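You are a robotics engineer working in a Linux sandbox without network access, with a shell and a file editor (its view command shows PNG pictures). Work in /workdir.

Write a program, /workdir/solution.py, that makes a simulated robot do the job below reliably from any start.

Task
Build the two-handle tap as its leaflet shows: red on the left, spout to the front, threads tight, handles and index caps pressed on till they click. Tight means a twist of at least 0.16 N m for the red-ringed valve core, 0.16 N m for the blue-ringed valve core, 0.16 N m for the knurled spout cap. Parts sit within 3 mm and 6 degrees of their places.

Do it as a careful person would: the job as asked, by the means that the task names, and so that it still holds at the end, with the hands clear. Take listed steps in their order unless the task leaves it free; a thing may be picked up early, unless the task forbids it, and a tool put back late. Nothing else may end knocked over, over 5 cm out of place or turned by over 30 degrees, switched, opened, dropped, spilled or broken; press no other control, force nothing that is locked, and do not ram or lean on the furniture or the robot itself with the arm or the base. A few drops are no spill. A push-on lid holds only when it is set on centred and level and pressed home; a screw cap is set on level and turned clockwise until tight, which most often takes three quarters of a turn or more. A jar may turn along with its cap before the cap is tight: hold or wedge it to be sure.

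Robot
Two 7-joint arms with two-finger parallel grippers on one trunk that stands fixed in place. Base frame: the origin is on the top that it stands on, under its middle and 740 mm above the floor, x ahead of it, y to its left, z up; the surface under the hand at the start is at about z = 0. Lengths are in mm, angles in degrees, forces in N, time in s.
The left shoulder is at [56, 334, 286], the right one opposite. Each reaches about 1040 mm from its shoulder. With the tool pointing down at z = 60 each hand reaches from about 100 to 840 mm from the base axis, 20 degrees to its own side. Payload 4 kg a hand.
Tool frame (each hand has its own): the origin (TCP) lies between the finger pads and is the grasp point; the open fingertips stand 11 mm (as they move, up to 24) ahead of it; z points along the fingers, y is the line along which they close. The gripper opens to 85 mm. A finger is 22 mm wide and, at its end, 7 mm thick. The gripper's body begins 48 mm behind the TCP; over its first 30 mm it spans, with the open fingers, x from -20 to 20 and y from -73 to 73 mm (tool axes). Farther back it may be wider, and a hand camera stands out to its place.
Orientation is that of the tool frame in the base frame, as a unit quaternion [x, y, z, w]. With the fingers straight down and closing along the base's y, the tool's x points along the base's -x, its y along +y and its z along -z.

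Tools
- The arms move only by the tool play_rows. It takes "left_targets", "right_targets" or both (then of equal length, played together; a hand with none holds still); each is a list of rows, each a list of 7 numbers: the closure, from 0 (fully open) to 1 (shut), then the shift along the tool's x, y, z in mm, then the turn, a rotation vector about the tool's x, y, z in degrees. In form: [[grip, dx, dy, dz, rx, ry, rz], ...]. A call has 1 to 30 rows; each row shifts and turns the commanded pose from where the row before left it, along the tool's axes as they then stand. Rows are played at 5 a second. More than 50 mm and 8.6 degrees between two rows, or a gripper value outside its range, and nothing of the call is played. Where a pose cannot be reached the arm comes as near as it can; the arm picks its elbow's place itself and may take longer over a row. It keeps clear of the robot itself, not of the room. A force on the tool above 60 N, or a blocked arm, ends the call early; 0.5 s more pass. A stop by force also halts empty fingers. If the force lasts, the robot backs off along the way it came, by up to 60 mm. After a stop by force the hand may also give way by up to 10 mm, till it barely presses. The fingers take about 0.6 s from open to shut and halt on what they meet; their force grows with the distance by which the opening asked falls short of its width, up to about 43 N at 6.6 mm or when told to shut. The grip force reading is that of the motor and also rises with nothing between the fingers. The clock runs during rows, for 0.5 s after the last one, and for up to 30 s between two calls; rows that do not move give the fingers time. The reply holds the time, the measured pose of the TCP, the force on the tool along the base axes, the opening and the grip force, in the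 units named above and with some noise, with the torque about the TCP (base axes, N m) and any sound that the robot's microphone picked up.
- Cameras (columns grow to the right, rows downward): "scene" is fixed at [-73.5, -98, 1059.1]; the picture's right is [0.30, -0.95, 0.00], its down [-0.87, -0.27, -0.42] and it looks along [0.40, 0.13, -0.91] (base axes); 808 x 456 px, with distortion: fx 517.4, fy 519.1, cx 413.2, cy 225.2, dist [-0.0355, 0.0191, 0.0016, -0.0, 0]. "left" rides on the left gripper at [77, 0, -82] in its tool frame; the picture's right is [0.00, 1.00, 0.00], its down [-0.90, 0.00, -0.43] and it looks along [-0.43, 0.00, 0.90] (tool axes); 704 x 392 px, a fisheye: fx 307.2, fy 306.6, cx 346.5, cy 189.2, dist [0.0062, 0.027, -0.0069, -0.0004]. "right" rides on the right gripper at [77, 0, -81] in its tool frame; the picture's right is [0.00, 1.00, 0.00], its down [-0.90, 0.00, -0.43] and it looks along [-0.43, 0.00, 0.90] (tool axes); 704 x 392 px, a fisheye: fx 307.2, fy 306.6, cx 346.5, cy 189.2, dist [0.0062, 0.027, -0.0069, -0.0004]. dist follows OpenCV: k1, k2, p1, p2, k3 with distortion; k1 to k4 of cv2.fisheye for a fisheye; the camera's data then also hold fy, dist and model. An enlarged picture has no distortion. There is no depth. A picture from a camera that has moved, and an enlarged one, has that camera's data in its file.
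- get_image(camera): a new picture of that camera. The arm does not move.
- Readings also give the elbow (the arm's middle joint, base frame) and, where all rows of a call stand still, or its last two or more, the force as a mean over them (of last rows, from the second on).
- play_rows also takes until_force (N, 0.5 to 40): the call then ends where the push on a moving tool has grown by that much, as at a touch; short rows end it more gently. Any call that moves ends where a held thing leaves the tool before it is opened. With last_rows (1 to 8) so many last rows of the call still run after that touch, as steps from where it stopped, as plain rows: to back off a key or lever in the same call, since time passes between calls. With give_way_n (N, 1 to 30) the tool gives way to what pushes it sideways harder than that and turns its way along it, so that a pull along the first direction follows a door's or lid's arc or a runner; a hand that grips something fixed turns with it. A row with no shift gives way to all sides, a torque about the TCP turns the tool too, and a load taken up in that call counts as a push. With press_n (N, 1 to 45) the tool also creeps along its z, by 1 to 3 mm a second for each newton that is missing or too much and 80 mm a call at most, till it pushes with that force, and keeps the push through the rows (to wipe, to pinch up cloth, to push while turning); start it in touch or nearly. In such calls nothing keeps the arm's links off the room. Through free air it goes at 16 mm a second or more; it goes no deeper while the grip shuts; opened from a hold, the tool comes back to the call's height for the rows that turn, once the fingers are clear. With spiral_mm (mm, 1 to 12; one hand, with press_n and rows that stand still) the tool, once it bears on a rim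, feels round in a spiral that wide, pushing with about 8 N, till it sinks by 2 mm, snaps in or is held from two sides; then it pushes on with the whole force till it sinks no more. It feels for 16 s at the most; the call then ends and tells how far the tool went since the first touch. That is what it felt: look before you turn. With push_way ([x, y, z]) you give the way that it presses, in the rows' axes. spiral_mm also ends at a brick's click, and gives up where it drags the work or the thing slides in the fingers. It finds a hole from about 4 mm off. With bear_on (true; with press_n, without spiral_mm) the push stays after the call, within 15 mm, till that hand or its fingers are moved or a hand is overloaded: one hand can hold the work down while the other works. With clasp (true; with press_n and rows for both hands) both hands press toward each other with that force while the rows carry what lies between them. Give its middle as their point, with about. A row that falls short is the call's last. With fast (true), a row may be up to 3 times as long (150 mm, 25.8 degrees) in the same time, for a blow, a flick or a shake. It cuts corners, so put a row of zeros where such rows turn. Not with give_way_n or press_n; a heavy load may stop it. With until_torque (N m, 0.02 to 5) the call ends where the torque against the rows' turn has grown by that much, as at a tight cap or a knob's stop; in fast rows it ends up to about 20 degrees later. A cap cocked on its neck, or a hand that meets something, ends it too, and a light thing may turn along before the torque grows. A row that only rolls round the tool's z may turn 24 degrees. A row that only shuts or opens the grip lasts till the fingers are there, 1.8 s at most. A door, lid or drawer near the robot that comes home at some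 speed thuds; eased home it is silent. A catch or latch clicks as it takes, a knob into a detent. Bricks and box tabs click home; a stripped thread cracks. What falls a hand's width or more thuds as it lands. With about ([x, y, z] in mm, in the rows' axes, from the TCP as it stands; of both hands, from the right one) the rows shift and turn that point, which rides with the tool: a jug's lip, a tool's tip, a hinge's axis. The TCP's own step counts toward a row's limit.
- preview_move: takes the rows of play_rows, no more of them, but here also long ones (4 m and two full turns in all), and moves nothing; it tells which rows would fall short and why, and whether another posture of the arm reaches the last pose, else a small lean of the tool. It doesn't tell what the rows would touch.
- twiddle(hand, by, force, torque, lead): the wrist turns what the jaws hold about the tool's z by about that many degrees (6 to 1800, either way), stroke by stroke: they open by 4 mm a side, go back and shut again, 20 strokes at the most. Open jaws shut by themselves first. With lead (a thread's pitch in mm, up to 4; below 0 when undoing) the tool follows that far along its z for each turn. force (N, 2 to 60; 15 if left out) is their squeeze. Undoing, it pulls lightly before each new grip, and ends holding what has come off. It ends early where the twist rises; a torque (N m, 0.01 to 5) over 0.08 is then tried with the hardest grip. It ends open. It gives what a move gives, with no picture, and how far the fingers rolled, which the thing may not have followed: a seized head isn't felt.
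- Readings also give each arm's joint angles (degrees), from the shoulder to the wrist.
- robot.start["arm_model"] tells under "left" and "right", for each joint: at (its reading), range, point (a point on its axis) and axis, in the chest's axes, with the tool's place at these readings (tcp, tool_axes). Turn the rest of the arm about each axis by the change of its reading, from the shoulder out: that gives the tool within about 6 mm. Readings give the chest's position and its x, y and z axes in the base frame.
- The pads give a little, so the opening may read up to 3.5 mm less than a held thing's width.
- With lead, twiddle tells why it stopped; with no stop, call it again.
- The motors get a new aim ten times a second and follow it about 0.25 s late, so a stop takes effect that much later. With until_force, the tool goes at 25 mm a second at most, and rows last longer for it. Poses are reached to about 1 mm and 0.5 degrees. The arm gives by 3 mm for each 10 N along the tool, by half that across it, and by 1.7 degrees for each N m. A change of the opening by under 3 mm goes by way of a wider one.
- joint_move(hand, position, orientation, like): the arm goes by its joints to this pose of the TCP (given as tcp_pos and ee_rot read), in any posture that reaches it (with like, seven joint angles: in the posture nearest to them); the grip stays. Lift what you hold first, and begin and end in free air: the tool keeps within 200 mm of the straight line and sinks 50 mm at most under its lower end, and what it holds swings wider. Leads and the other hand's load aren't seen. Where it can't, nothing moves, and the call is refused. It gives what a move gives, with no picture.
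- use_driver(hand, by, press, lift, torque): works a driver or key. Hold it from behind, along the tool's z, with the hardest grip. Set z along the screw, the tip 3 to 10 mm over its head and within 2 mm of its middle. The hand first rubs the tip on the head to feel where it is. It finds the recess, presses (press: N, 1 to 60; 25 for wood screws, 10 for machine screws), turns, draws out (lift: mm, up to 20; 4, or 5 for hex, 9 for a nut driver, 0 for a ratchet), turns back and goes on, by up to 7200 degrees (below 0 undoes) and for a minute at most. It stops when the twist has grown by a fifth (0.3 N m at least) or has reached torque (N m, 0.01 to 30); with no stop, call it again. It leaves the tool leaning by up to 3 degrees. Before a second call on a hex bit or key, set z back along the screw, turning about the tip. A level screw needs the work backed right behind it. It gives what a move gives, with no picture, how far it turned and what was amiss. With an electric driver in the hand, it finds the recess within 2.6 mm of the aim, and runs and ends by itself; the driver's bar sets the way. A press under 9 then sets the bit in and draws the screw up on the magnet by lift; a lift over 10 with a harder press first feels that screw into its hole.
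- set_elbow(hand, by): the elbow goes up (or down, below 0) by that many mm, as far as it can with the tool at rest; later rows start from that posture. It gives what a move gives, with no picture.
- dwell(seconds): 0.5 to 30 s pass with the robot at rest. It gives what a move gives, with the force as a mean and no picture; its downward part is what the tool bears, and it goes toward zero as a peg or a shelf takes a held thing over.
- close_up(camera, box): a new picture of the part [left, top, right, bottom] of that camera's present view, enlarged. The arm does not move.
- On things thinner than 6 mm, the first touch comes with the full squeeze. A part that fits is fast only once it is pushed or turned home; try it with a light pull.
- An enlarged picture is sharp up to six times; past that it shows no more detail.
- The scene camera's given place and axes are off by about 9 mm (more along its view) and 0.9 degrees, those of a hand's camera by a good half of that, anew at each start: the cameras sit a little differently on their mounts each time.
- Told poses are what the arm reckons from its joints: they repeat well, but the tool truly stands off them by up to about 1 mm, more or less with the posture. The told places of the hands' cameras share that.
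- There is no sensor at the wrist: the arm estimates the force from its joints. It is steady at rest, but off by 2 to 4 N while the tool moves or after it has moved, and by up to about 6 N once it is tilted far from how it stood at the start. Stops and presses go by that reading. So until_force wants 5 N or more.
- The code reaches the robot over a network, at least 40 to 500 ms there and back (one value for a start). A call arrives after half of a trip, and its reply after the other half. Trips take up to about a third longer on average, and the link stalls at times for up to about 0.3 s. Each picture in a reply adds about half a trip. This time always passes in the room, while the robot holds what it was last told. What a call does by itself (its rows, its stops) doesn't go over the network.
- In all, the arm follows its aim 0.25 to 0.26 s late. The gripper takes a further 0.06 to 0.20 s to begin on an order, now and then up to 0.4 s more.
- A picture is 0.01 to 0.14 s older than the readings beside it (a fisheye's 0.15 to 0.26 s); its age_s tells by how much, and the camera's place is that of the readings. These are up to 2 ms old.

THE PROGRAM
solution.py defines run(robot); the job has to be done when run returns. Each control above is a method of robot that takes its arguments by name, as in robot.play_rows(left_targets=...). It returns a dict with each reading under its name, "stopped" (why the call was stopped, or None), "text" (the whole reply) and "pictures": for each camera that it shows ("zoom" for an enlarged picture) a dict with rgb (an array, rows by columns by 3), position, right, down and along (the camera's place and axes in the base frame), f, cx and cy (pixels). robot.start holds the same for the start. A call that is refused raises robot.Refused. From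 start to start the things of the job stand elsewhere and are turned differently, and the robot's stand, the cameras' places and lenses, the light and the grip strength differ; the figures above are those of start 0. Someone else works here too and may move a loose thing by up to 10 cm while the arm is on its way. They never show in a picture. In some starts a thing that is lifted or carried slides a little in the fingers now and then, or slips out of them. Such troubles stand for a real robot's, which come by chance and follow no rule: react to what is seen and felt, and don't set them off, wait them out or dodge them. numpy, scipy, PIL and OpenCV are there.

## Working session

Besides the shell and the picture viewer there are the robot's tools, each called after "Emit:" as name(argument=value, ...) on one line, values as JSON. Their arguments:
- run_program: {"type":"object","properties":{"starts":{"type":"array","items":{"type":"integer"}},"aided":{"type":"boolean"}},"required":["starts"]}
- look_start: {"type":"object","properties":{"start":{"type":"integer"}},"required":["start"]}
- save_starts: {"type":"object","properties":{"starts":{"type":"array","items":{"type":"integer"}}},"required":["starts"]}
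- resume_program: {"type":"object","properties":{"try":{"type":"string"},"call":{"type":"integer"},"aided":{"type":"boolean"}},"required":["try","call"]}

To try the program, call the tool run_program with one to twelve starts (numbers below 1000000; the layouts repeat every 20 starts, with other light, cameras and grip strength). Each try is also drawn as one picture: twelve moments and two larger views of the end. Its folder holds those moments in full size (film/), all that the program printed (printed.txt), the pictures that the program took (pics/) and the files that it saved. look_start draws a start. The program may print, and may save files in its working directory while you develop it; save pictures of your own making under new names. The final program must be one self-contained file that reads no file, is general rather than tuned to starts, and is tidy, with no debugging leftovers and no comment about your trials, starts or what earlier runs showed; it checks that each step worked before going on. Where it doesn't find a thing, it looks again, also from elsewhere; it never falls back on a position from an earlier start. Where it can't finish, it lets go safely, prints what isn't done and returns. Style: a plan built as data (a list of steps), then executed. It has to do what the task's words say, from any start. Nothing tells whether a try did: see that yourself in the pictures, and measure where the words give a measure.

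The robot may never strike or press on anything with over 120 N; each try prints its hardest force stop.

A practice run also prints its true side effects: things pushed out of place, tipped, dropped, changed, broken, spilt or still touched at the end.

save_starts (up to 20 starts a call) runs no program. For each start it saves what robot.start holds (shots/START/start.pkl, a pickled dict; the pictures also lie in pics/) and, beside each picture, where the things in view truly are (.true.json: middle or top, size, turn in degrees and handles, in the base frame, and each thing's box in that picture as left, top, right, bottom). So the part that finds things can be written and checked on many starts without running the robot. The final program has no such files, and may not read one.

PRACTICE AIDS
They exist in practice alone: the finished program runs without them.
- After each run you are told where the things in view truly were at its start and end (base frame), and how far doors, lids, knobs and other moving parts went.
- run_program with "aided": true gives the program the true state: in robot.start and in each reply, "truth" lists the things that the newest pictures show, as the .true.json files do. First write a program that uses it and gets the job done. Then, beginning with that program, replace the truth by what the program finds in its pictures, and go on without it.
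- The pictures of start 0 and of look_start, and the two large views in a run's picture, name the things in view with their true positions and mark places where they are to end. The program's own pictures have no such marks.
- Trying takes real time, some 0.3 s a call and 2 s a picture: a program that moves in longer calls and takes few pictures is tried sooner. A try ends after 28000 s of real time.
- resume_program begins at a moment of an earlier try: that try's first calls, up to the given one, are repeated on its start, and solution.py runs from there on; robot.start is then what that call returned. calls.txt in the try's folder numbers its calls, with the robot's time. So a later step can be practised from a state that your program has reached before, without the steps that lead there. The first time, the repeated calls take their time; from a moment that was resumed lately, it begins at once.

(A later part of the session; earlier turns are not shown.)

```bash
cd /workdir && cat src/70_bench.py src/75_seek.py src/80_pick.py dev/t_first.py dev/log.py dev/build.sh dev/util.py dev/prof.py
```

```text
# ---------------------------------------------------------------- moving over the table

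NO_BALLS = np.zeros((0, 4))
CRUISE = 140.0      # with the TCP this high, hand and load pass over every loose part


class Bench:
    """What is known of the table, and the moves of the two hands over it."""

    def __init__(self, robot, kinds):
        self.hands = [Hand(robot, side) for side in ("left", "right")]
        self.wanted = list(kinds)
        self.room = self.board = None
        self.loose, self.fitted, self.mistaken = [], [], []

    def other(self, hand):
        return self.hands[hand is self.hands[0]]

    def blocks(self, skip=None):
        parts = [part for part in self.loose + self.fitted if part is not skip]
        return board_blocks(self.board) + [b for part in parts for b in part_blocks(part)]

    def robot_blocks(self):
        return TRUNK_BLOCKS + [block(hand.chain.shoulder, 0, 335, 48) for hand in self.hands]

    def clearance(self, hand, joints, gap, carried=NO_BALLS, skip=None):
        """How far an arm stays from everything, for rows of joint angles."""
        elbow, wrist, tcp, axes = hand.chain.forward(joints)
        other = self.other(hand)
        gripper = moved(np.vstack([hand_balls(gap), carried]), tcp, axes)
        upper = link_balls(hand.chain.shoulder + 0 * elbow, elbow, (0.25, 0.5, 0.75, 1), 46)
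        lower = np.concatenate([gripper, link_balls(elbow, wrist, (0, 0.33, 0.66), 48)], -2)
        robot = self.robot_blocks() + [block(other.chain.shoulder, 0, 750, 75),
                                       block(other.place, other.place[2] - 30, 1200, 110)]
        between = gripper[..., :, None, :3] - upper[..., None, :, :3]
        own = (np.linalg.norm(between, axis=-1).min(axis=-1) - gripper[..., 3] - 46).min(axis=-1)
        large = np.minimum.reduce([own, gaps_to_room(lower, self.room), gaps_to_blocks(lower, robot)])
        table = (gripper[..., 2] - gripper[..., 3]).min(axis=-1) + 10
        return np.minimum.reduce([large - 6, table, gaps_to_blocks(gripper, self.blocks(skip))])

    def best_stance(self, hand, places, axes, gap, costs=0.0, top=CRUISE, skip=None):
        """Of some poses, the best one that the hand can enter along its fingers from a height."""
        rise = np.maximum(top - places[:, 2:], 0) * np.array([0, 0.15, 0.4, 0.7, 1])
        ways = places[:, None] + rise[..., None] * (axes[:, :, 2] / axes[:, 2:, 2])[:, None]
        best = None
        for swivel in (0, 20, -20, 40, -40):
            if best and best.cost < 0.5 * abs(swivel):
                break
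            joints, spare = hand.chain.inverse(ways, axes[:, None], swivel)
            smooth = np.abs(np.diff(joints, axis=1)).max(axis=(1, 2)) < 40
            able = np.flatnonzero((spare.min(axis=1) > 3) & smooth)
            if not len(able):
                continue
            room = self.clearance(hand, joints[able], gap, skip=skip).min(axis=1)
            wrist = joints[able, 0, 6]
            cost = (np.broadcast_to(costs, len(places))[able] + 0.5 * abs(swivel)
                    + 3 * np.maximum(8 - room, 0) + 0.01 * np.abs(wrist - hand.joints[6])
                    + (wrist / 100) ** 4 + np.where(room < 1, np.inf, 0))
            if cost.min() < (best.cost if best else np.inf):
                k = able[cost.argmin()]
                best = Stance(hand, places[k], axes[k], swivel, cost.min())
        return best

    def passable(self, hand, stances):
        """Whether the arm can swing by its joints from where it is through these stances."""
        load = hand.load
        carried = moved(part_balls(load.part.kind), load.foot, load.axes) if load else NO_BALLS
        way = [hand.joints]
        for joints, spare in (stance.solve() for stance in stances):
            if spare < 1:
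                return False
            count = 2 + int(np.abs((joints - way[-1]) * [1, 1, 1, 1, 0.5, 0.5, 0.2]).max() / 1.5)
            way.extend(np.linspace(way[-1], joints, count))
        room = self.clearance(hand, np.array(way), hand.opening, carried)
        return room.min() >= min(12, room[0] - 1, room[-1] - 1)

    def swing(self, goal):
        """Takes a hand to a stance on a clear way."""
        hand = goal.hand
        here = Stance(hand, hand.aim, hand.aim_axes, hand.swivel)
        for z, detour in product((0, 180, 230, 300, 380), ([], [stance_by_base(hand, 380, 30, 330)])):
            stances = ([here.backed_to(z)] * bool(here.place[2] < z - 5) + detour
                       + [goal.backed_to(z)] * bool(goal.place[2] < z - 5) + [goal])
            if (z >= 230 or not detour) and self.passable(hand, stances):
                for stance in stances:
                    hand.swivel = stance.swivel
                    hand.swing(stance.place, stance.axes, stance.solve()[0])
                return
        raise Trouble(f"the {hand.side} hand has no clear way")

    def park(self, hand):
        rest = stance_by_base(hand, 445, 12, 650, -30)
        if np.linalg.norm(hand.place - rest.place) > 20:
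            self.swing(rest)

    def travel(self, goal):
        """Parks the other hand, then takes this one to a stance."""
        self.park(self.other(goal.hand))
        self.swing(goal)


# ---------------------------------------------------------------- looking for the parts

# Stances (reach, inward, height, pitch), each with the spots (ahead, outward) seen from it.
SURVEY = (((350, 13, 520, -15), ((480, 390), (380, 70))),
          ((335, 20, 420, 4), ((170, 400), (130, 130))))
SECOND_SURVEY = (((400, 30, 430, -12), ((500, 260), (330, -60))),
                 ((300, 2, 400, 0), ((250, 430), (120, 200))))


def in_the_open(bench, hand_body, view, parts):
    """Those of the parts seen in a view that stand free on the table with nothing before them."""
    if not parts:
        return []
    feet = np.array([part.foot for part in parts])
    tops = feet + [[0, 0, part.kind.shape.height] for part in parts]
    rays, to_hand = unit(tops - view.origin), hand_body[:, :3] - view.origin
    along = rays @ to_hand.T
    beside = np.sqrt(np.maximum((to_hand ** 2).sum(axis=1) - along ** 2, 0))
    covered = ((along > 30) & (beside < hand_body[:, 3] + 2)).any(axis=1)
    sight = np.concatenate([link_balls(tops, tops - 400 * rays, np.linspace(0, 1, 41), 3),
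                            link_balls(feet, tops, (0.5,), 8)], axis=1)
    gaps = np.minimum(gaps_to_room(sight, bench.room),
                      gaps_to_blocks(sight, board_blocks(bench.board) + bench.robot_blocks()
                                     + [b for part in bench.fitted for b in part_blocks(part)]))
    free = ~covered & (gaps > 0) & (feet[:, :2] > bench.room.low - 5).all(axis=1)
    return [part for part, ok in zip(parts, free) if ok]


def overlap(a, b):
    balls = moved(part_balls(a.kind), a.foot, turn("z", a.yaw))
    return gaps_to_blocks(balls, part_blocks(b)) < -3 or apart(a.foot, b.foot) < 18


def survey(bench, stations=SURVEY):
    """Looks over the whole table with both hands; gives each picture with its hand."""
    shots = []
    for pose, spots in stations:
        for hand in bench.hands:
            stance = stance_by_base(hand, *pose)
            if bench.room:
                bench.swing(stance)
            else:
                hand.swing(stance.place, stance.axes, stance.solve()[0])
            body = moved(hand_balls(hand.opening), hand.place, hand.axes)
            shots += [(hand, body, hand.look(at((x, hand.outward * y), 0), 245).picture)
                      for x, y in spots]
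    return shots


def take_stock(bench, shots):
    """Finds the loose parts in the pictures of a survey."""
    kinds, seen = list(dict.fromkeys(bench.wanted)), []
    for hand, body, picture in shots:
        view = View(picture, hand.mount, hand.drift)
        for part in in_the_open(bench, body, view, spot_parts(view, kinds)):
            steepness = unit(view.origin - part.foot)[2]
            seen.append((part.score + 0.25 * (part.kind.tint != "pale") + 0.3 * steepness, part, view))
    missing, bench.loose = list(bench.wanted), []
    for _, part, view in sorted(seen, key=lambda sight: -sight[0]):
        wrong = any(p.kind is part.kind and apart(p.foot, part.foot) < 12 for p in bench.mistaken)
        if part.kind in missing and not wrong and not any(overlap(part, p) for p in bench.loose):
            missing.remove(part.kind)
            part.foot = fit_upright(view, part.kind.shape, part.foot, 6).foot
            bench.loose.append(part)


def calibrate(bench, hand):
    """Measures how the camera sits on the hand, and where this arm has the tap's body."""
    board, pictures, frames, offsets = bench.board, [], [], []
    ahead = bearing(board.middle - hand.chain.shoulder)
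    for station, z, yaw in ((MIDDLE, 260, ahead), (MIDDLE, 170, ahead + 120 * hand.outward),
                            (HOT, 170, board.yaw), (COLD, 170, board.yaw),
                            (MIDDLE, 170, ahead - 110 * hand.outward)):
        bench.travel(Stance(hand, board.place(station, z), hand_axes(yaw)))
        hand.take(hand.call("dwell", seconds=0.5))
        place = hand.place
        pictures.append(hand.look(board.place(MIDDLE, 75), 105).picture)
        frames.extend(np.hstack([hand.axes, np.eye(3, 2)]))
        offsets.extend(pictures[-1]["position"] - place)
        if len(pictures) == 1:
            hand.mount, board, _ = solve_mount(pictures, hand.mount, board, 30)
    for reach in (22, 3):
        hand.mount, board, worst = solve_mount(pictures, hand.mount, board, reach)
    if worst > 2:
        raise Trouble(f"the {hand.side} camera's pictures of the body disagree")
    numbers = np.linalg.lstsq(np.array(frames), np.array(offsets), rcond=None)[0]
    hand.camera_place, hand.drift = numbers[:3], at(numbers[3:], 0)
    bench.board = hand.board = Board(board.middle - hand.drift, board.yaw)


def look_closely(bench, hand, part):
    """Measures a part from where the hand is; tells whether it stands about where it was."""
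    kind = part.kind
    extent = 45 * (kind is SPOUT)
    view = hand.look(part.foot + extent * heading(part.yaw) + UP * kind.shape.height / 2, 65 + extent)
    near = [p for p in spot_parts(view, [kind]) if apart(p.foot, part.foot) < 30]
    for seen in sorted(near, key=lambda p: -p.score):
        fit = fit_upright(view, kind.shape, seen.foot, 5)
        note(f"{kind.name} score {seen.score:.2f} quality {fit.quality:.2f} at {fit.foot} yaw {seen.yaw:.1f}")
        if fit.quality > 0.3:
            part.foot = fit.foot
            describe(view, tints(view), part)
            return True
    return False


def go_to_see(bench, hand, part, yaw):
    """Takes a hand to where its camera looks down on a part, at about this yaw if it can."""
    yaws = yaw + np.arange(-180, 180, 20)
    top = part.foot + UP * part.kind.shape.height
    for back, z in ((0, CRUISE), (0, 200), (60, 240), (120, 280), (170, 330), (220, 380)):
        places, axes = at(part.foot, z) + back * heading(yaws), hand_axes(yaws)
        sight = link_balls(top + 0 * places, places + axes @ hand.camera_place,
                           np.linspace(0, 1, 30), 12)
        hidden = gaps_to_blocks(sight, bench.robot_blocks() + bench.blocks(part)) < 0
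        stance = bench.best_stance(hand, places, axes, 85, 0.05 * abs(yaws - yaw) + 50 * hidden)
        if stance:
            return bench.travel(stance)
    raise Trouble(f"the {hand.side} hand cannot get a view of the {part.kind.name}")


# ---------------------------------------------------------------- picking up

def grasp_poses(part, pitch):
    """The TCP's places and the tool's axes for all grips of a part at one pitch."""
    kind, lean = part.kind, np.radians(pitch)
    axes = hand_axes(part.yaw + np.array(kind.grips, float), pitch)
    pad = np.array([6 * np.sign(pitch), 0, tip_reach(kind.width) - 3])
    tips = max(part.foot[2] + kind.tips, 0.8 + 7 * abs(np.sin(lean)))
    return at(part.foot, tips + 3 * np.cos(lean)) - axes @ pad, axes


def choose_grasp(bench, part, hands):
    """The best stance to grip a part, upright if any is, and the opening to come down with."""
    options = []
    for pitch, spare in product((0, 15, -15, 25, -25, 35, -35, 43), part.kind.spares):
        toll = 18 - spare + 0.5 * abs(pitch) + 25 * bool(pitch)
        if any(stance.cost <= toll + 3 for stance, _ in options):
            continue
        places, axes = grasp_poses(part, pitch)
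        for hand in hands:
            stretch = max(apart(part.foot, hand.chain.shoulder) - 450, 0) / 30 + 2 * (hand.place[2] > 600)
            stance = bench.best_stance(hand, places, axes, part.kind.width + spare, toll + stretch,
                                       skip=part)
            if stance:
                options.append((stance, part.kind.width + spare))
    if not options:
        raise Trouble(f"there is no room to grip the {part.kind.name}")
    return min(options, key=lambda option: option[0].cost)


def holds(hand, kind):
    return -6 < hand.opening - kind.width < 3


def lift(hand, z=CRUISE):
    hand.go(Stance(hand, hand.aim, hand.aim_axes).backed_to(z).place)


def pick(bench, part):
    """Grips a loose part and lifts it; gives the hand that has it."""
    kind = part.kind
    grasp, gap = choose_grasp(bench, part, bench.hands)
    hand = grasp.hand
    go_to_see(bench, hand, part, bearing(grasp.axes[:, 0]))
    if not look_closely(bench, hand, part):
        bench.loose.remove(part)
        bench.mistaken.append(part)
        raise Trouble(f"the {kind.name} is not where it was")
    grasp, gap = choose_grasp(bench, part, [hand])
    note(f"grasp {hand.side} {grasp.place} yaw {bearing(grasp.axes[:, 0]):.0f} tilt {angle_between(grasp.axes[:, 2], -UP):.0f} swivel {grasp.swivel} cost {grasp.cost:.1f} gap {gap}")
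    hand.set_gap(gap)
    bench.travel(grasp.backed_to(CRUISE))
    hand.go(grasp.backed_to(grasp.place[2] + kind.shape.height + 12).place)
    hand.go(grasp.place, pace=5, until_force=9)
    hand.set_gap(0)
    if not holds(hand, kind):
        raise Trouble(f"the fingers missed the {kind.name}")
    foot = (part.foot - hand.place) @ hand.axes * [1, 0, 1]
    hand.load = Load(part, foot, hand.axes.T @ turn("z", part.yaw))
    bench.loose.remove(part)
    lift(hand)
    return hand


def look_at_load(hand):
    """Measures how the held part sits between the fingers."""
    load = hand.load
    shape = load.part.kind.shape
    middle = hand.place + hand.axes @ (load.foot + load.axes[:, 2] * shape.height / 2)
    view = hand.look(middle, 38)

    def behind_fingers(points):
        x, y, z = np.moveaxis((points - hand.place) @ hand.axes, -1, 0)
        return (abs(x) < 12) & (abs(y) > hand.opening / 2 - 1) & (z < tip_reach(hand.opening) + 1)

    def pose(n):
        return (hand.place + hand.axes @ (load.foot + n[:3]),
                hand.axes @ turn("y", n[3]) @ load.axes[:, 2])

    first = fit_upright(view, shape, pose(np.zeros(4))[0], 12, behind_fingers)
    note(f"in hand upright: {(first.foot - hand.place) @ hand.axes - load.foot} quality {first.quality:.2f}")
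    fit = refine(view, shape, pose, [*(first.foot - hand.place) @ hand.axes - load.foot, 0], 3, behind_fingers)
    note(f"in hand: expected {load.foot} seen {(fit.foot - hand.place) @ hand.axes} axis {fit.axis @ hand.axes * 57.3} quality {fit.quality:.2f}")


def load_poses(hand, feet, yaws):
    """The TCP's places and the tool's axes that set the held part upright at feet and yaws."""
    axes = turn("z", yaws) @ hand.load.axes.T
    return feet - axes @ hand.load.foot, axes


def let_go(hand, spare=10):
    hand.set_gap(hand.load.part.kind.width + spare if hand.load else hand.opening + spare)
    hand.load = None


note=log
def tr(robot,name,near):
    T=[t for t in (robot.truth or []) if t['name']==name]
    if T:
        t=min(T,key=lambda t:apart(t['centre'],near));log('   TRUTH',t['name'],t['centre'],'yaw',t['yaw'],'tilt',t['tilt'],t['foot_top_z'],{k:v for k,v in t.items() if k not in('name','centre','yaw','tilt','foot_top_z','size','box')})
STEPS=[(VALVE_SEAT,HOT,70,65.5,'drop'),(VALVE_SEAT,COLD,70,65.5,'drop'),(RED_CORE,HOT,70,58,'screw'),(BLUE_CORE,COLD,70,58,'screw'),
 (CHROME_SHROUD,HOT,105,44,'set'),(CHROME_SHROUD,COLD,105,44,'set'),(SLIDE_RING,MIDDLE,114.5,55,'drop'),(SPOUT,MIDDLE,114.5,57,'set'),(SPOUT_CAP,MIDDLE,114.5,105,'screw'),
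 (RED_HANDLE,HOT,105,91,'press'),(BLUE_HANDLE,COLD,105,91,'press'),(RED_INDEX,HOT,115,109,'press'),(BLUE_INDEX,COLD,115,109,'press')]
def run(robot):
    robot=Logged(robot)
    b=Bench(robot,[s[0] for s in STEPS])
    shots=survey(b)
    V=[View(p) for *_,p in shots]
    sc,b.board=max(map(spot_board,V),key=lambda x:x[0]);b.room=spot_room(V);log(sc,b.board,b.room)
    for h in b.hands:
        calibrate(b,h);log(h.mount,h.board)
    take_stock(b,shots)
    for p in b.loose: log(p.kind.name,p.foot,round(p.yaw),round(p.score,2))
    for kind,station,entry,home,how in STEPS:
        log('=====',kind.name,time.process_time())
        part=min((p for p in b.loose if p.kind is kind),key=lambda p:apart(p.foot,b.board.place(station)))
        h=pick(b,part)
        yaws=h.board.yaw+(np.array([180.]) if kind is SPOUT else np.arange(0,360,90.) if kind.shape is HANDLE else np.arange(0,360,15.))
        st=b.best_stance(h,*load_poses(h,h.board.place(station,home),yaws),kind.width+10,top=180)
        zt=lambda z: st.place+(z-home)*UP
        b.travel(st.backed_to(max(180,zt(entry+30)[2])))
        look_at_load(h);tr(robot,kind.name,h.place)
        h.go(zt(entry+4))
        stop=h.slide(zt(home-(0 if how=='drop' else 3)),pace=3,until_force=8)
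        log('   foot z',h.place[2]-st.place[2]+home,stop);tr(robot,kind.name,h.place)
        if how=='screw':
            for k in range(3):
                r=h.take(h.call('twiddle',hand=h.side,by=1500,force=25,torque=0.3,lead=1.5));h.aim_here();h.gap=h.opening
                log('   foot z',h.place[2]-st.place[2]+home);tr(robot,kind.name,h.place)
                if r['stopped'] or 'tight' in r['text']: break
        if how=='press':
            h.play([np.zeros(6)]*8,press_n=30)
            log('   foot z',h.place[2]-st.place[2]+home);tr(robot,kind.name,h.place)
        let_go(h)
        lift(h,190);h.set_gap(85)
        b.fitted.append(Part(kind,h.board.place(station,home),yaws[0]))
        h.look(h.board.place(station,home+kind.shape.height/2),40);tr(robot,kind.name,h.place)
    for h in b.hands: b.park(h)
import time, re
LOG=open('log.txt','w')
np.set_printoptions(suppress=True,linewidth=200,precision=1)
def log(*a):
    print(*a,file=LOG,flush=True)
def short(v): return ','.join(f'{x:.1f}'.rstrip('0').rstrip('.').replace('-0','0') if abs(x)<0.05 else f'{x:.1f}' for x in v)
class Logged:
    def __init__(s,robot):
        s.r=robot;s.start=robot.start;s.Refused=robot.Refused;s.n=0;s.truth=robot.start.get('truth');s.pics=0
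    def __getattr__(s,name):
        def f(**k):
            s.n+=1
            h=k.get('hand') or k.get('camera') or ('left' if 'left_targets' in k else 'right')
            d=[(f'{len(b)}x[{short(b[-1][:4])}]' if a.endswith('targets') else f'{a}={b}') for a,b in k.items() if a not in('orientation','hand','like','position','camera','box')]
            try: r=getattr(s.r,name)(**k)
            except s.Refused as e: s.n-=1;log('  #',name,h,k,'REFUSED',e);raise
            s.truth=r.get('truth')
            extra=[l for l in r['text'].split('\n') if not re.match(r'(left|right)(_| joints)|chest|t:|.*times; it has|taken',l)]
            extra=[re.sub(r'; the commanded pose now lies.*| \((left|right) hand\)','',e).replace('the force on the tool changed by as much as was asked','TOUCH') for e in extra]
            st=f"t{r['t']:.0f} p[{short(r[h+'_tcp_pos'])}] F[{short(r[h+'_contact_force'])}] T{r[h+'_wrist_torque'][2]} o{r[h+'_opening']}" if 't' in r and h+'_tcp_pos' in r else ''
            if name=='joint_move': st+=f" q{np.round(r[h+'_joint angles']).astype(int).tolist()}".replace(', ',',')
            if name=='close_up': st+=f'pic{s.pics}';s.pics+=1
            log('  #%d'%s.n,{'play_rows':'rows','joint_move':'jm','close_up':'cu'}.get(name,name),h[0],*d,'>',st,*extra)
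            return r
        return f
#!/bin/bash
# build.sh [dev script]  -> solution.py ; always dev/lib.py
cd /workdir; cat src/*.py > dev/lib.py
if [ "$1" = "lib" ]; then exit 0; fi
cat src/*.py $@ > solution.py
import sys,json,glob,pickle,os
sys.path.insert(0,'/workdir/dev')
from lib import *
from mont import mont
np.set_printoptions(suppress=True,linewidth=200,precision=2)
def load(f,mount=None):
    f=f[:-4] if f.endswith('.png') else f
    d=json.load(open(f+'.json'));d['rgb']=cv2.imread(f+'.png')[...,::-1]
    return View(d,mount)
def truth(s):
    seen={}
    for k in (s%20,s%20+20):
      for c in ['scene','left','right']:
        for t in json.load(open(f'/workdir/shots/{k}/pics/000_{c}.true.json'))['things']:
            if not any(n==t['name'] and np.hypot(c[0]-t['centre'][0],c[1]-t['centre'][1])<5 for n,c in seen):
                seen[(t['name'],tuple(t['centre']))]=t
    return list(seen.values())
def ortho(v,z=0,x=(800,-200),y=(650,-650),res=2):
    X,Y=np.meshgrid(np.arange(x[0],x[1],-res),np.arange(y[0],y[1],-res),indexing='ij')
    return sample(v.rgb,v.project(np.stack([X,Y,X*0+z],-1)))[...,::-1].copy()
import sys; sys.path.insert(0,'/workdir/dev')
from util import *
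from scipy.optimize import minimize
def zooms(d): return sorted(glob.glob(f'/workdir/runs/{d}/pics/*zoom.png'))
def calib(d,first):
    P=[load(f).picture for f in zooms(d)[first:first+5]]
    for p in P: p['rgb']=np.ascontiguousarray(p['rgb'])
    V=[load(f) for f in zooms(d)[:4]]
    b=max(map(spot_board,V),key=lambda x:x[0])[1];m=np.zeros(6)
    for n,reach in ((1,30),(5,22),(5,3)): m,b,w=solve_mount(P[:n],m,b,reach)
    return m,b,w
def energy(v):
    im=cv2.GaussianBlur(v.rgb.astype(np.float32),(0,0),1.0)
    gx,gy=(cv2.Sobel(im,-1,d,1-d,scale=.125) for d in(1,0))
    def E(foot,r,z,a=np.arange(0,360,3)):
        r=np.atleast_1d(r)[:,None,None];z=np.atleast_1d(z)[:,None,None]
        p=v.project(foot+r*heading(a)+z*UP);t=unit(v.project(foot+r*heading(a+.5)+z*UP)-p)
        X,Y=sample(gx,p),sample(gy,p)
        n=((X*t[...,1:]-Y*t[...,:1])**2).sum(-1);tt=((X*t[...,:1]+Y*t[...,1:])**2).sum(-1)
        return (np.sqrt(np.sqrt(n))-np.sqrt(np.sqrt(tt))).mean(-1)
    return E
def profile(v,foot,r,z,n=7):
    E=energy(v)
    best=max(((E(foot+[dx,dy,0],[rr],[z])[0],dx,dy,rr) for dx in np.arange(-3,3.1,.4) for dy in np.arange(-3,3.1,.4) for rr in r+np.arange(-.9,1,.3)))
    o=minimize(lambda q:-E(foot+[q[0],q[1],0],[q[2]],[z])[0],best[1:],method='Nelder-Mead',options=dict(initial_simplex=np.array(best[1:])+np.vstack([np.zeros(3),.2*np.eye(3)]))).x
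    foot=foot+[o[0],o[1],0]
    R,Z=np.meshgrid(np.arange(2,24,.1),np.arange(-1,z+2,.25))
    S=np.concatenate([E(foot,a,b) for a,b in zip(R,Z)]).reshape(R.shape)
    pk=np.argwhere(S==ndimage.maximum_filter(S,7));pk=sorted(pk,key=lambda k:-S[tuple(k)])[:n]
    return foot,[(round(float(R[tuple(k)]),1),round(float(Z[tuple(k)]),2),round(float(S[tuple(k)]),1)) for k in pk]
def overlay(v,shape,foot,axis=UP,hidden=None,size=440,rad=None):
    k=size/2/((rad or shape.radius*1.3+shape.height*.3)*v.scale(foot+axis*shape.height/2))
    c=v.project(foot+axis*shape.height/2)
    M=np.array([[k,0,size/2-k*c[0]],[0,k,size/2-k*c[1]]])
    im=cv2.warpAffine(v.rgb[...,::-1],M,(size,size),flags=cv2.INTER_CUBIC)
    for p in rim_points(v,shape,foot,axis,hidden,60)[2]: cv2.circle(im,tuple(np.round((M@[*p,1])*4).astype(int)),4,(0,255,0),-1,cv2.LINE_AA,2)
    return im
def grid(ims,cols,out='/workdir/dev/a.png'):
    ims=ims+[ims[0]*0]*(-len(ims)%cols)
    cv2.imwrite(out,np.vstack([np.hstack(ims[i:i+cols]) for i in range(0,len(ims),cols)]))
```

```bash
cd /workdir && cut -c1-210 runs/013_start0/log.txt | sed -n 30,135p; cat runs/013_start0/printed.txt | head -40
```

```text
[-3.9 -1.4 -7.4  0.1 -0.5 -0.4] Board(middle=array([355.4,   0.1,   0. ]), yaw=np.float64(-0.11339851318911902))
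  #29 jm l > t76 p[494.9,237.9,650.2] F[1.3,-0.7,-1.3] T-0.04 o85.1 q[14,8,3,38,-1,103,1]
  #30 jm r > t80 p[355.0,0.2,260.0] F[0.1,2.0,0] T-0.03 o85.1 q[48,21,-1,90,1,69,0]
  #31 dwell r seconds=0.5 > t81 p[355.4,0.1,260.4] F[0.6,1.4,0.5] T-0.12 o85.1
  #32 cu r > pic13
  #33 jm r > t89 p[359.3,1.0,170.2] F[-2.3,1.3,1.4] T-0.26 o85.1 q[49,27,2,98,-1,55,-118]
  #34 dwell r seconds=0.5 > t90 p[359.4,1.1,170.5] F[-2.2,0.7,1.4] T-0.25 o85.1
  #35 cu r > pic14
  #36 jm r > t95 p[360.6,72.8,169.8] F[0.6,1.2,-1.7] T-0.2 o85.1 q[52,33,-2,87,1,60,-54]
  #37 dwell r seconds=0.5 > t97 p[360.4,72.9,169.9] F[0.6,0.9,-1.3] T-0.22 o85.1
  #38 cu r > pic15
  #39 jm r > t99 p[358.6,-71.0,169.9] F[-1.0,0.6,0.1] T-0.06 o85.1 q[40,21,-1,108,1,51,-41]
  #40 dwell r seconds=0.5 > t101 p[358.5,-70.6,169.6] F[-0.8,0.8,-0.2] T-0.13 o85.1
  #41 cu r > pic16
  #42 jm r > t110 p[359.4,0.4,169.2] F[0.4,1.3,0.3] T-0.15 o85.1 q[45,27,-4,98,2,55,108]
  #43 dwell r seconds=0.5 > t111 p[359.3,0.5,169.4] F[0.6,1.8,0.2] T-0.14 o85.1
  #44 cu r > pic17
[-1.   0.9  2.1 -0.3 -0.2 -0.6] Board(middle=array([355.4,   0. ,   0. ]), yaw=np.float64(-0.07585112636835036))
red index cap [178.9 288.2   0. ] 0 1.0
red-ringed valve core [283.7 276.9   0. ] 0 0.98
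blue index cap [ 246.  -359.2    0. ] 0 0.98
red-ringed cross handle [475.3 280.    0. ] -2 0.96
blue-ringed valve core [ 267.6 -100.5    0. ] 0 0.98
blue-ringed cross handle [ 368.7 -262.6    0. ] -6 0.96
slide ring [444.4 197.4   7. ] 4 1.0
knurled spout cap [348.2 246.5   0. ] 0 1.0
valve seat [ 396.7 -365.2    0. ] 0 1.0
swivel spout [ 439.5 -144.9    0. ] 272 0.99
valve seat [194.5 225.6   0. ] 0 1.0
chrome shroud [295.2 173.7   0. ] 0 0.98
chrome shroud [ 339.4 -358.8    0. ] 0 0.63
===== valve seat 20.672235702
  #45 jm r > t128 p[194.4,225.3,139.8] F[-0.6,0.7,-0.1] T-0.02 o85.1 q[76,44,-1,73,1,64,13]
  #46 cu r > pic18
valve seat score 1.00 quality 0.94 at [195.3 223.2   0. ] yaw 0.0
grasp right [195.3 223.2  29.9] yaw 90 tilt 0 swivel 0 cost 4.0 gap 39.6
  #47 rows r 1x[0.5,0,0,0] > t130 p[194.5,225.1,139.9] F[-0.9,0.2,-0.7] T-0.01 o39.2
  #48 jm r > t131 p[195.3,223.1,139.7] F[-0.8,1.5,-0.8] T-0.05 o39.2 q[76,44,-1,73,1,63,14]
  #49 rows r 5x[0.5,0,0,16.8] > t133 p[195.7,223.2,55.8] F[-1.2,0.6,1.1] T-0.15 o39.2
  #50 rows r 6x[0.5,0,0,4.3] until_force=9 > t135 p[195.3,222.8,30.1] F[-1.3,0.7,1.8] T-0.18 o39.2
  #51 rows r 1x[1.0,0,0,0] > t137 p[195.4,223.0,30.6] F[-1.1,1.1,2.0] T-0.15 o21.3
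  #52 rows r 6x[1.0,0,0,-18.4] > t139 p[195.5,222.7,141.0] F[-0.2,1.3,-0.9] T-0.07 o21.3
  #53 jm r > t141 p[355.8,71.6,180.2] F[0.1,0.4,-0.2] T-0.18 o21.3 q[53,32,-1,87,1,61,6]
  #54 cu r > pic19
in hand upright: [0.1 0.3 0. ] quality 0.90
in hand: expected [ 0.4 -0.  30.6] seen [ 0.3  0.4 30.7] axis [  0.1  -0.1 -57.3] quality 0.90
   TRUTH valve seat [356.0, 72.0, 157.0] yaw -2.0 tilt 0 [150.0, 164.0] {}
  #55 rows r 4x[1.0,0,0,18.9] > t143 p[355.4,72.0,103.8] F[-0.6,1.9,-0.5] T-0.05 o21.3
  #56 rows r 3x[1.0,0,0,2.8] until_force=8 > t145 p[355.3,72.0,95.4] F[0.1,0.6,1.4] T-0.05 o21.3
   foot z 64.79990454952265 None
   TRUTH valve seat [355.0, 72.0, 72.0] yaw -2.0 tilt 0 [65.0, 79.0] {}
  #57 rows r 1x[0.6,0,0,0] > t146 p[355.4,72.1,95.8] F[-0.7,0.6,0.6] T-0.23 o31.9
  #58 rows r 5x[0.6,0,0,-18.8] > t148 p[355.5,71.4,190.7] F[-1.9,2.7,-0.9] T-0.26 o31.9
  #59 rows r 1x[0,0,0,0] > t150 p[355.4,71.5,190.0] F[-1.5,3.4,0.1] T-0.3 o85.1
  #60 cu r > pic20
   TRUTH valve seat [355.0, 72.0, 51.0] yaw -16.0 tilt 0 [44.0, 58.0] {}
===== valve seat 21.134396796
  #61 jm r > t154 p[396.9,-365.2,139.6] F[-0.3,1.3,0] T-0.11 o85.1 q[-6,18,0,121,0,41,7]
  #62 cu r > pic21
valve seat score 1.00 quality 0.96 at [ 397.2 -365.7    0. ] yaw 0.0
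grasp right [ 397.2 -365.7   29.9] yaw 0 tilt 0 swivel 0 cost 0.0 gap 39.6
  #63 rows r 1x[0.5,0,0,0] > t156 p[397.0,-365.1,139.5] F[-0.2,1.2,0.8] T-0.11 o39.5
  #64 jm r > t158 p[397.0,-365.2,139.5] F[-0.2,1.2,1.0] T-0.09 o39.5 q[-6,18,0,121,0,41,6]
  #65 rows r 5x[0.5,0,0,16.8] > t159 p[397.2,-365.7,56.3] F[0.6,1.8,1.3] T0.02 o39.5
  #66 rows r 6x[0.5,0,0,4.3] until_force=9 > t161 p[396.7,-365.7,29.8] F[0.2,0.8,1.6] T0.05 o39.5
  #67 rows r 1x[1.0,0,0,0] > t163 p[396.8,-365.7,30.0] F[0.5,0.8,1.7] T0.05 o21.3
  #68 rows r 6x[1.0,0,0,-18.4] > t165 p[396.6,-365.4,141.2] F[-1.3,1.4,-0.2] T-0.16 o21.3
  #69 jm r > t168 p[354.8,-72.1,179.5] F[-0.1,1.6,-0.4] T-0.08 o21.3 q[40,20,-2,108,1,52,3]
  #70 cu r > pic22
in hand upright: [-0.2  0.3 -0. ] quality 0.95
in hand: expected [ 0.3  0.  30. ] seen [-0.1  0.4 30.3] axis [  0.3  -0.1 -57.3] quality 0.95
   TRUTH valve seat [355.0, -72.0, 156.0] yaw 39.0 tilt 0 [149.0, 163.0] {}
  #71 rows r 4x[1.0,0,0,19.0] > t170 p[355.2,-72.2,103.5] F[-0.1,0.6,0.5] T-0.14 o21.3
  #72 rows r 3x[1.0,0,0,2.8] until_force=8 > t172 p[354.5,-72.1,95.2] F[-0.7,1.5,0.1] T0.14 o21.3
   foot z 65.20011586355464 None
   TRUTH valve seat [355.0, -72.0, 72.0] yaw 39.0 tilt 0 [65.0, 79.0] {}
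  #73 rows r 1x[0.6,0,0,0] > t173 p[354.6,-72.3,95.3] F[-1.2,1.2,0.3] T0.09 o31.6
  #74 rows r 5x[0.6,0,0,-18.9] > t175 p[355.1,-72.8,190.3] F[-2.5,2.6,-0.1] T-0.08 o31.6
  #75 rows r 1x[0,0,0,0] > t176 p[355.1,-72.7,190.4] F[-1.7,3.1,-0.7] T0.12 o85.1
  #76 cu r > pic23
   TRUTH valve seat [355.0, -72.0, 51.0] yaw 49.0 tilt 0 [44.0, 58.0] {}
===== red-ringed valve core 21.610188935
  #77 jm r > t181 p[283.0,277.0,139.2] F[-0.8,1.0,-1.5] T0.03 o85.1 q[69,55,-1,50,1,76,5]
  #78 cu r > pic24
red-ringed valve core score 0.92 quality 0.77 at [285.  274.2   0. ] yaw 0.0
grasp right [285.  274.2  35.5] yaw 75 tilt 0 swivel 0 cost 6.5 gap 48.5
  #79 rows r 1x[0.4,0,0,0] > t183 p[283.5,276.8,139.7] F[-1.1,0.8,-0.3] T-0.02 o48.4
  #80 jm r > t184 p[284.8,274.8,140.3] F[-0.8,1.2,-0.2] T-0.14 o48.4 q[69,54,-1,50,1,76,5]
  #81 rows r 3x[0.4,0,0,15.7] > t186 p[285.0,274.0,93.2] F[-0.4,0.6,0.4] T-0.09 o48.4
  #82 rows r 12x[0.4,0,0,4.8] until_force=9 > t189 p[284.6,274.1,35.2] F[-0.4,1.0,0.5] T-0.02 o48.4
  #83 rows r 1x[1.0,0,0,0] > t191 p[284.6,274.2,35.3] F[-0.5,1.1,0.6] T-0.11 o30.5
  #84 rows r 6x[1.0,0,0,-17.4] > t193 p[285.0,274.2,139.6] F[-1.4,2.1,-0.3] T-0.22 o30.5
  #85 jm r > t195 p[355.4,71.6,180.5] F[0.5,0.4,0] T-0.11 o30.5 q[54,32,0,87,0,61,6]
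  #86 cu r > pic25
in hand upright: [-0.1  0.1  0. ] quality 0.56
in hand: expected [ 0.1  0.  35.3] seen [-0.9  0.3 35.3] axis [  1.4  -0.  -57.3] quality 0.76
   TRUTH red-ringed valve core [355.0, 72.0, 168.0] yaw -160.0 tilt 1 [145.0, 191.0] {}
  #87 rows r 4x[1.0,0,0,17.7] > t198 p[355.6,72.0,108.6] F[-1.6,0.8,-0.1] T-0.23 o30.0
  #88 rows r 7x[1.0,0,0,2.7] until_force=8 > t200 p[355.0,72.0,99.0] F[-0.9,0.4,-0.3] T-0.21 o30.0 stopped in row 7: TOUCH
   foot z 63.69999999999999 stopped in row 7 (right hand): the force on the tool changed by as much as was asked; the commanded pose now lies on the row's line, as far along as the tool got
   TRUTH red-ringed valve core [355.0, 72.0, 85.0] yaw -163.0 tilt 0 [63.0, 108.0] {}
  #89 twiddle r by=1500 force=25 torque=0.3 lead=1.5 > t265 p[354.9,72.0,95.8] F[-2.5,1.5,-0.6] T-0.01 o45.1 fingers rolled: 930.0 strokes: 6
   foot z 60.499999999999986
   TRUTH red-ringed valve core [355.0, 72.0, 82.0] yaw -14.0 tilt 0 [59.0, 104.0] {}
  #90 twiddle r by=1500 force=25 torque=0.3 lead=1.5 > t292 p[355.1,72.2,95.7] F[0.2,0,-1.1] T-0.24 o45.1 fingers rolled: 143.0 strokes: 3 stopped: the twist at the wrist rose to the torque asked for
   foot z 60.39999999999999
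```

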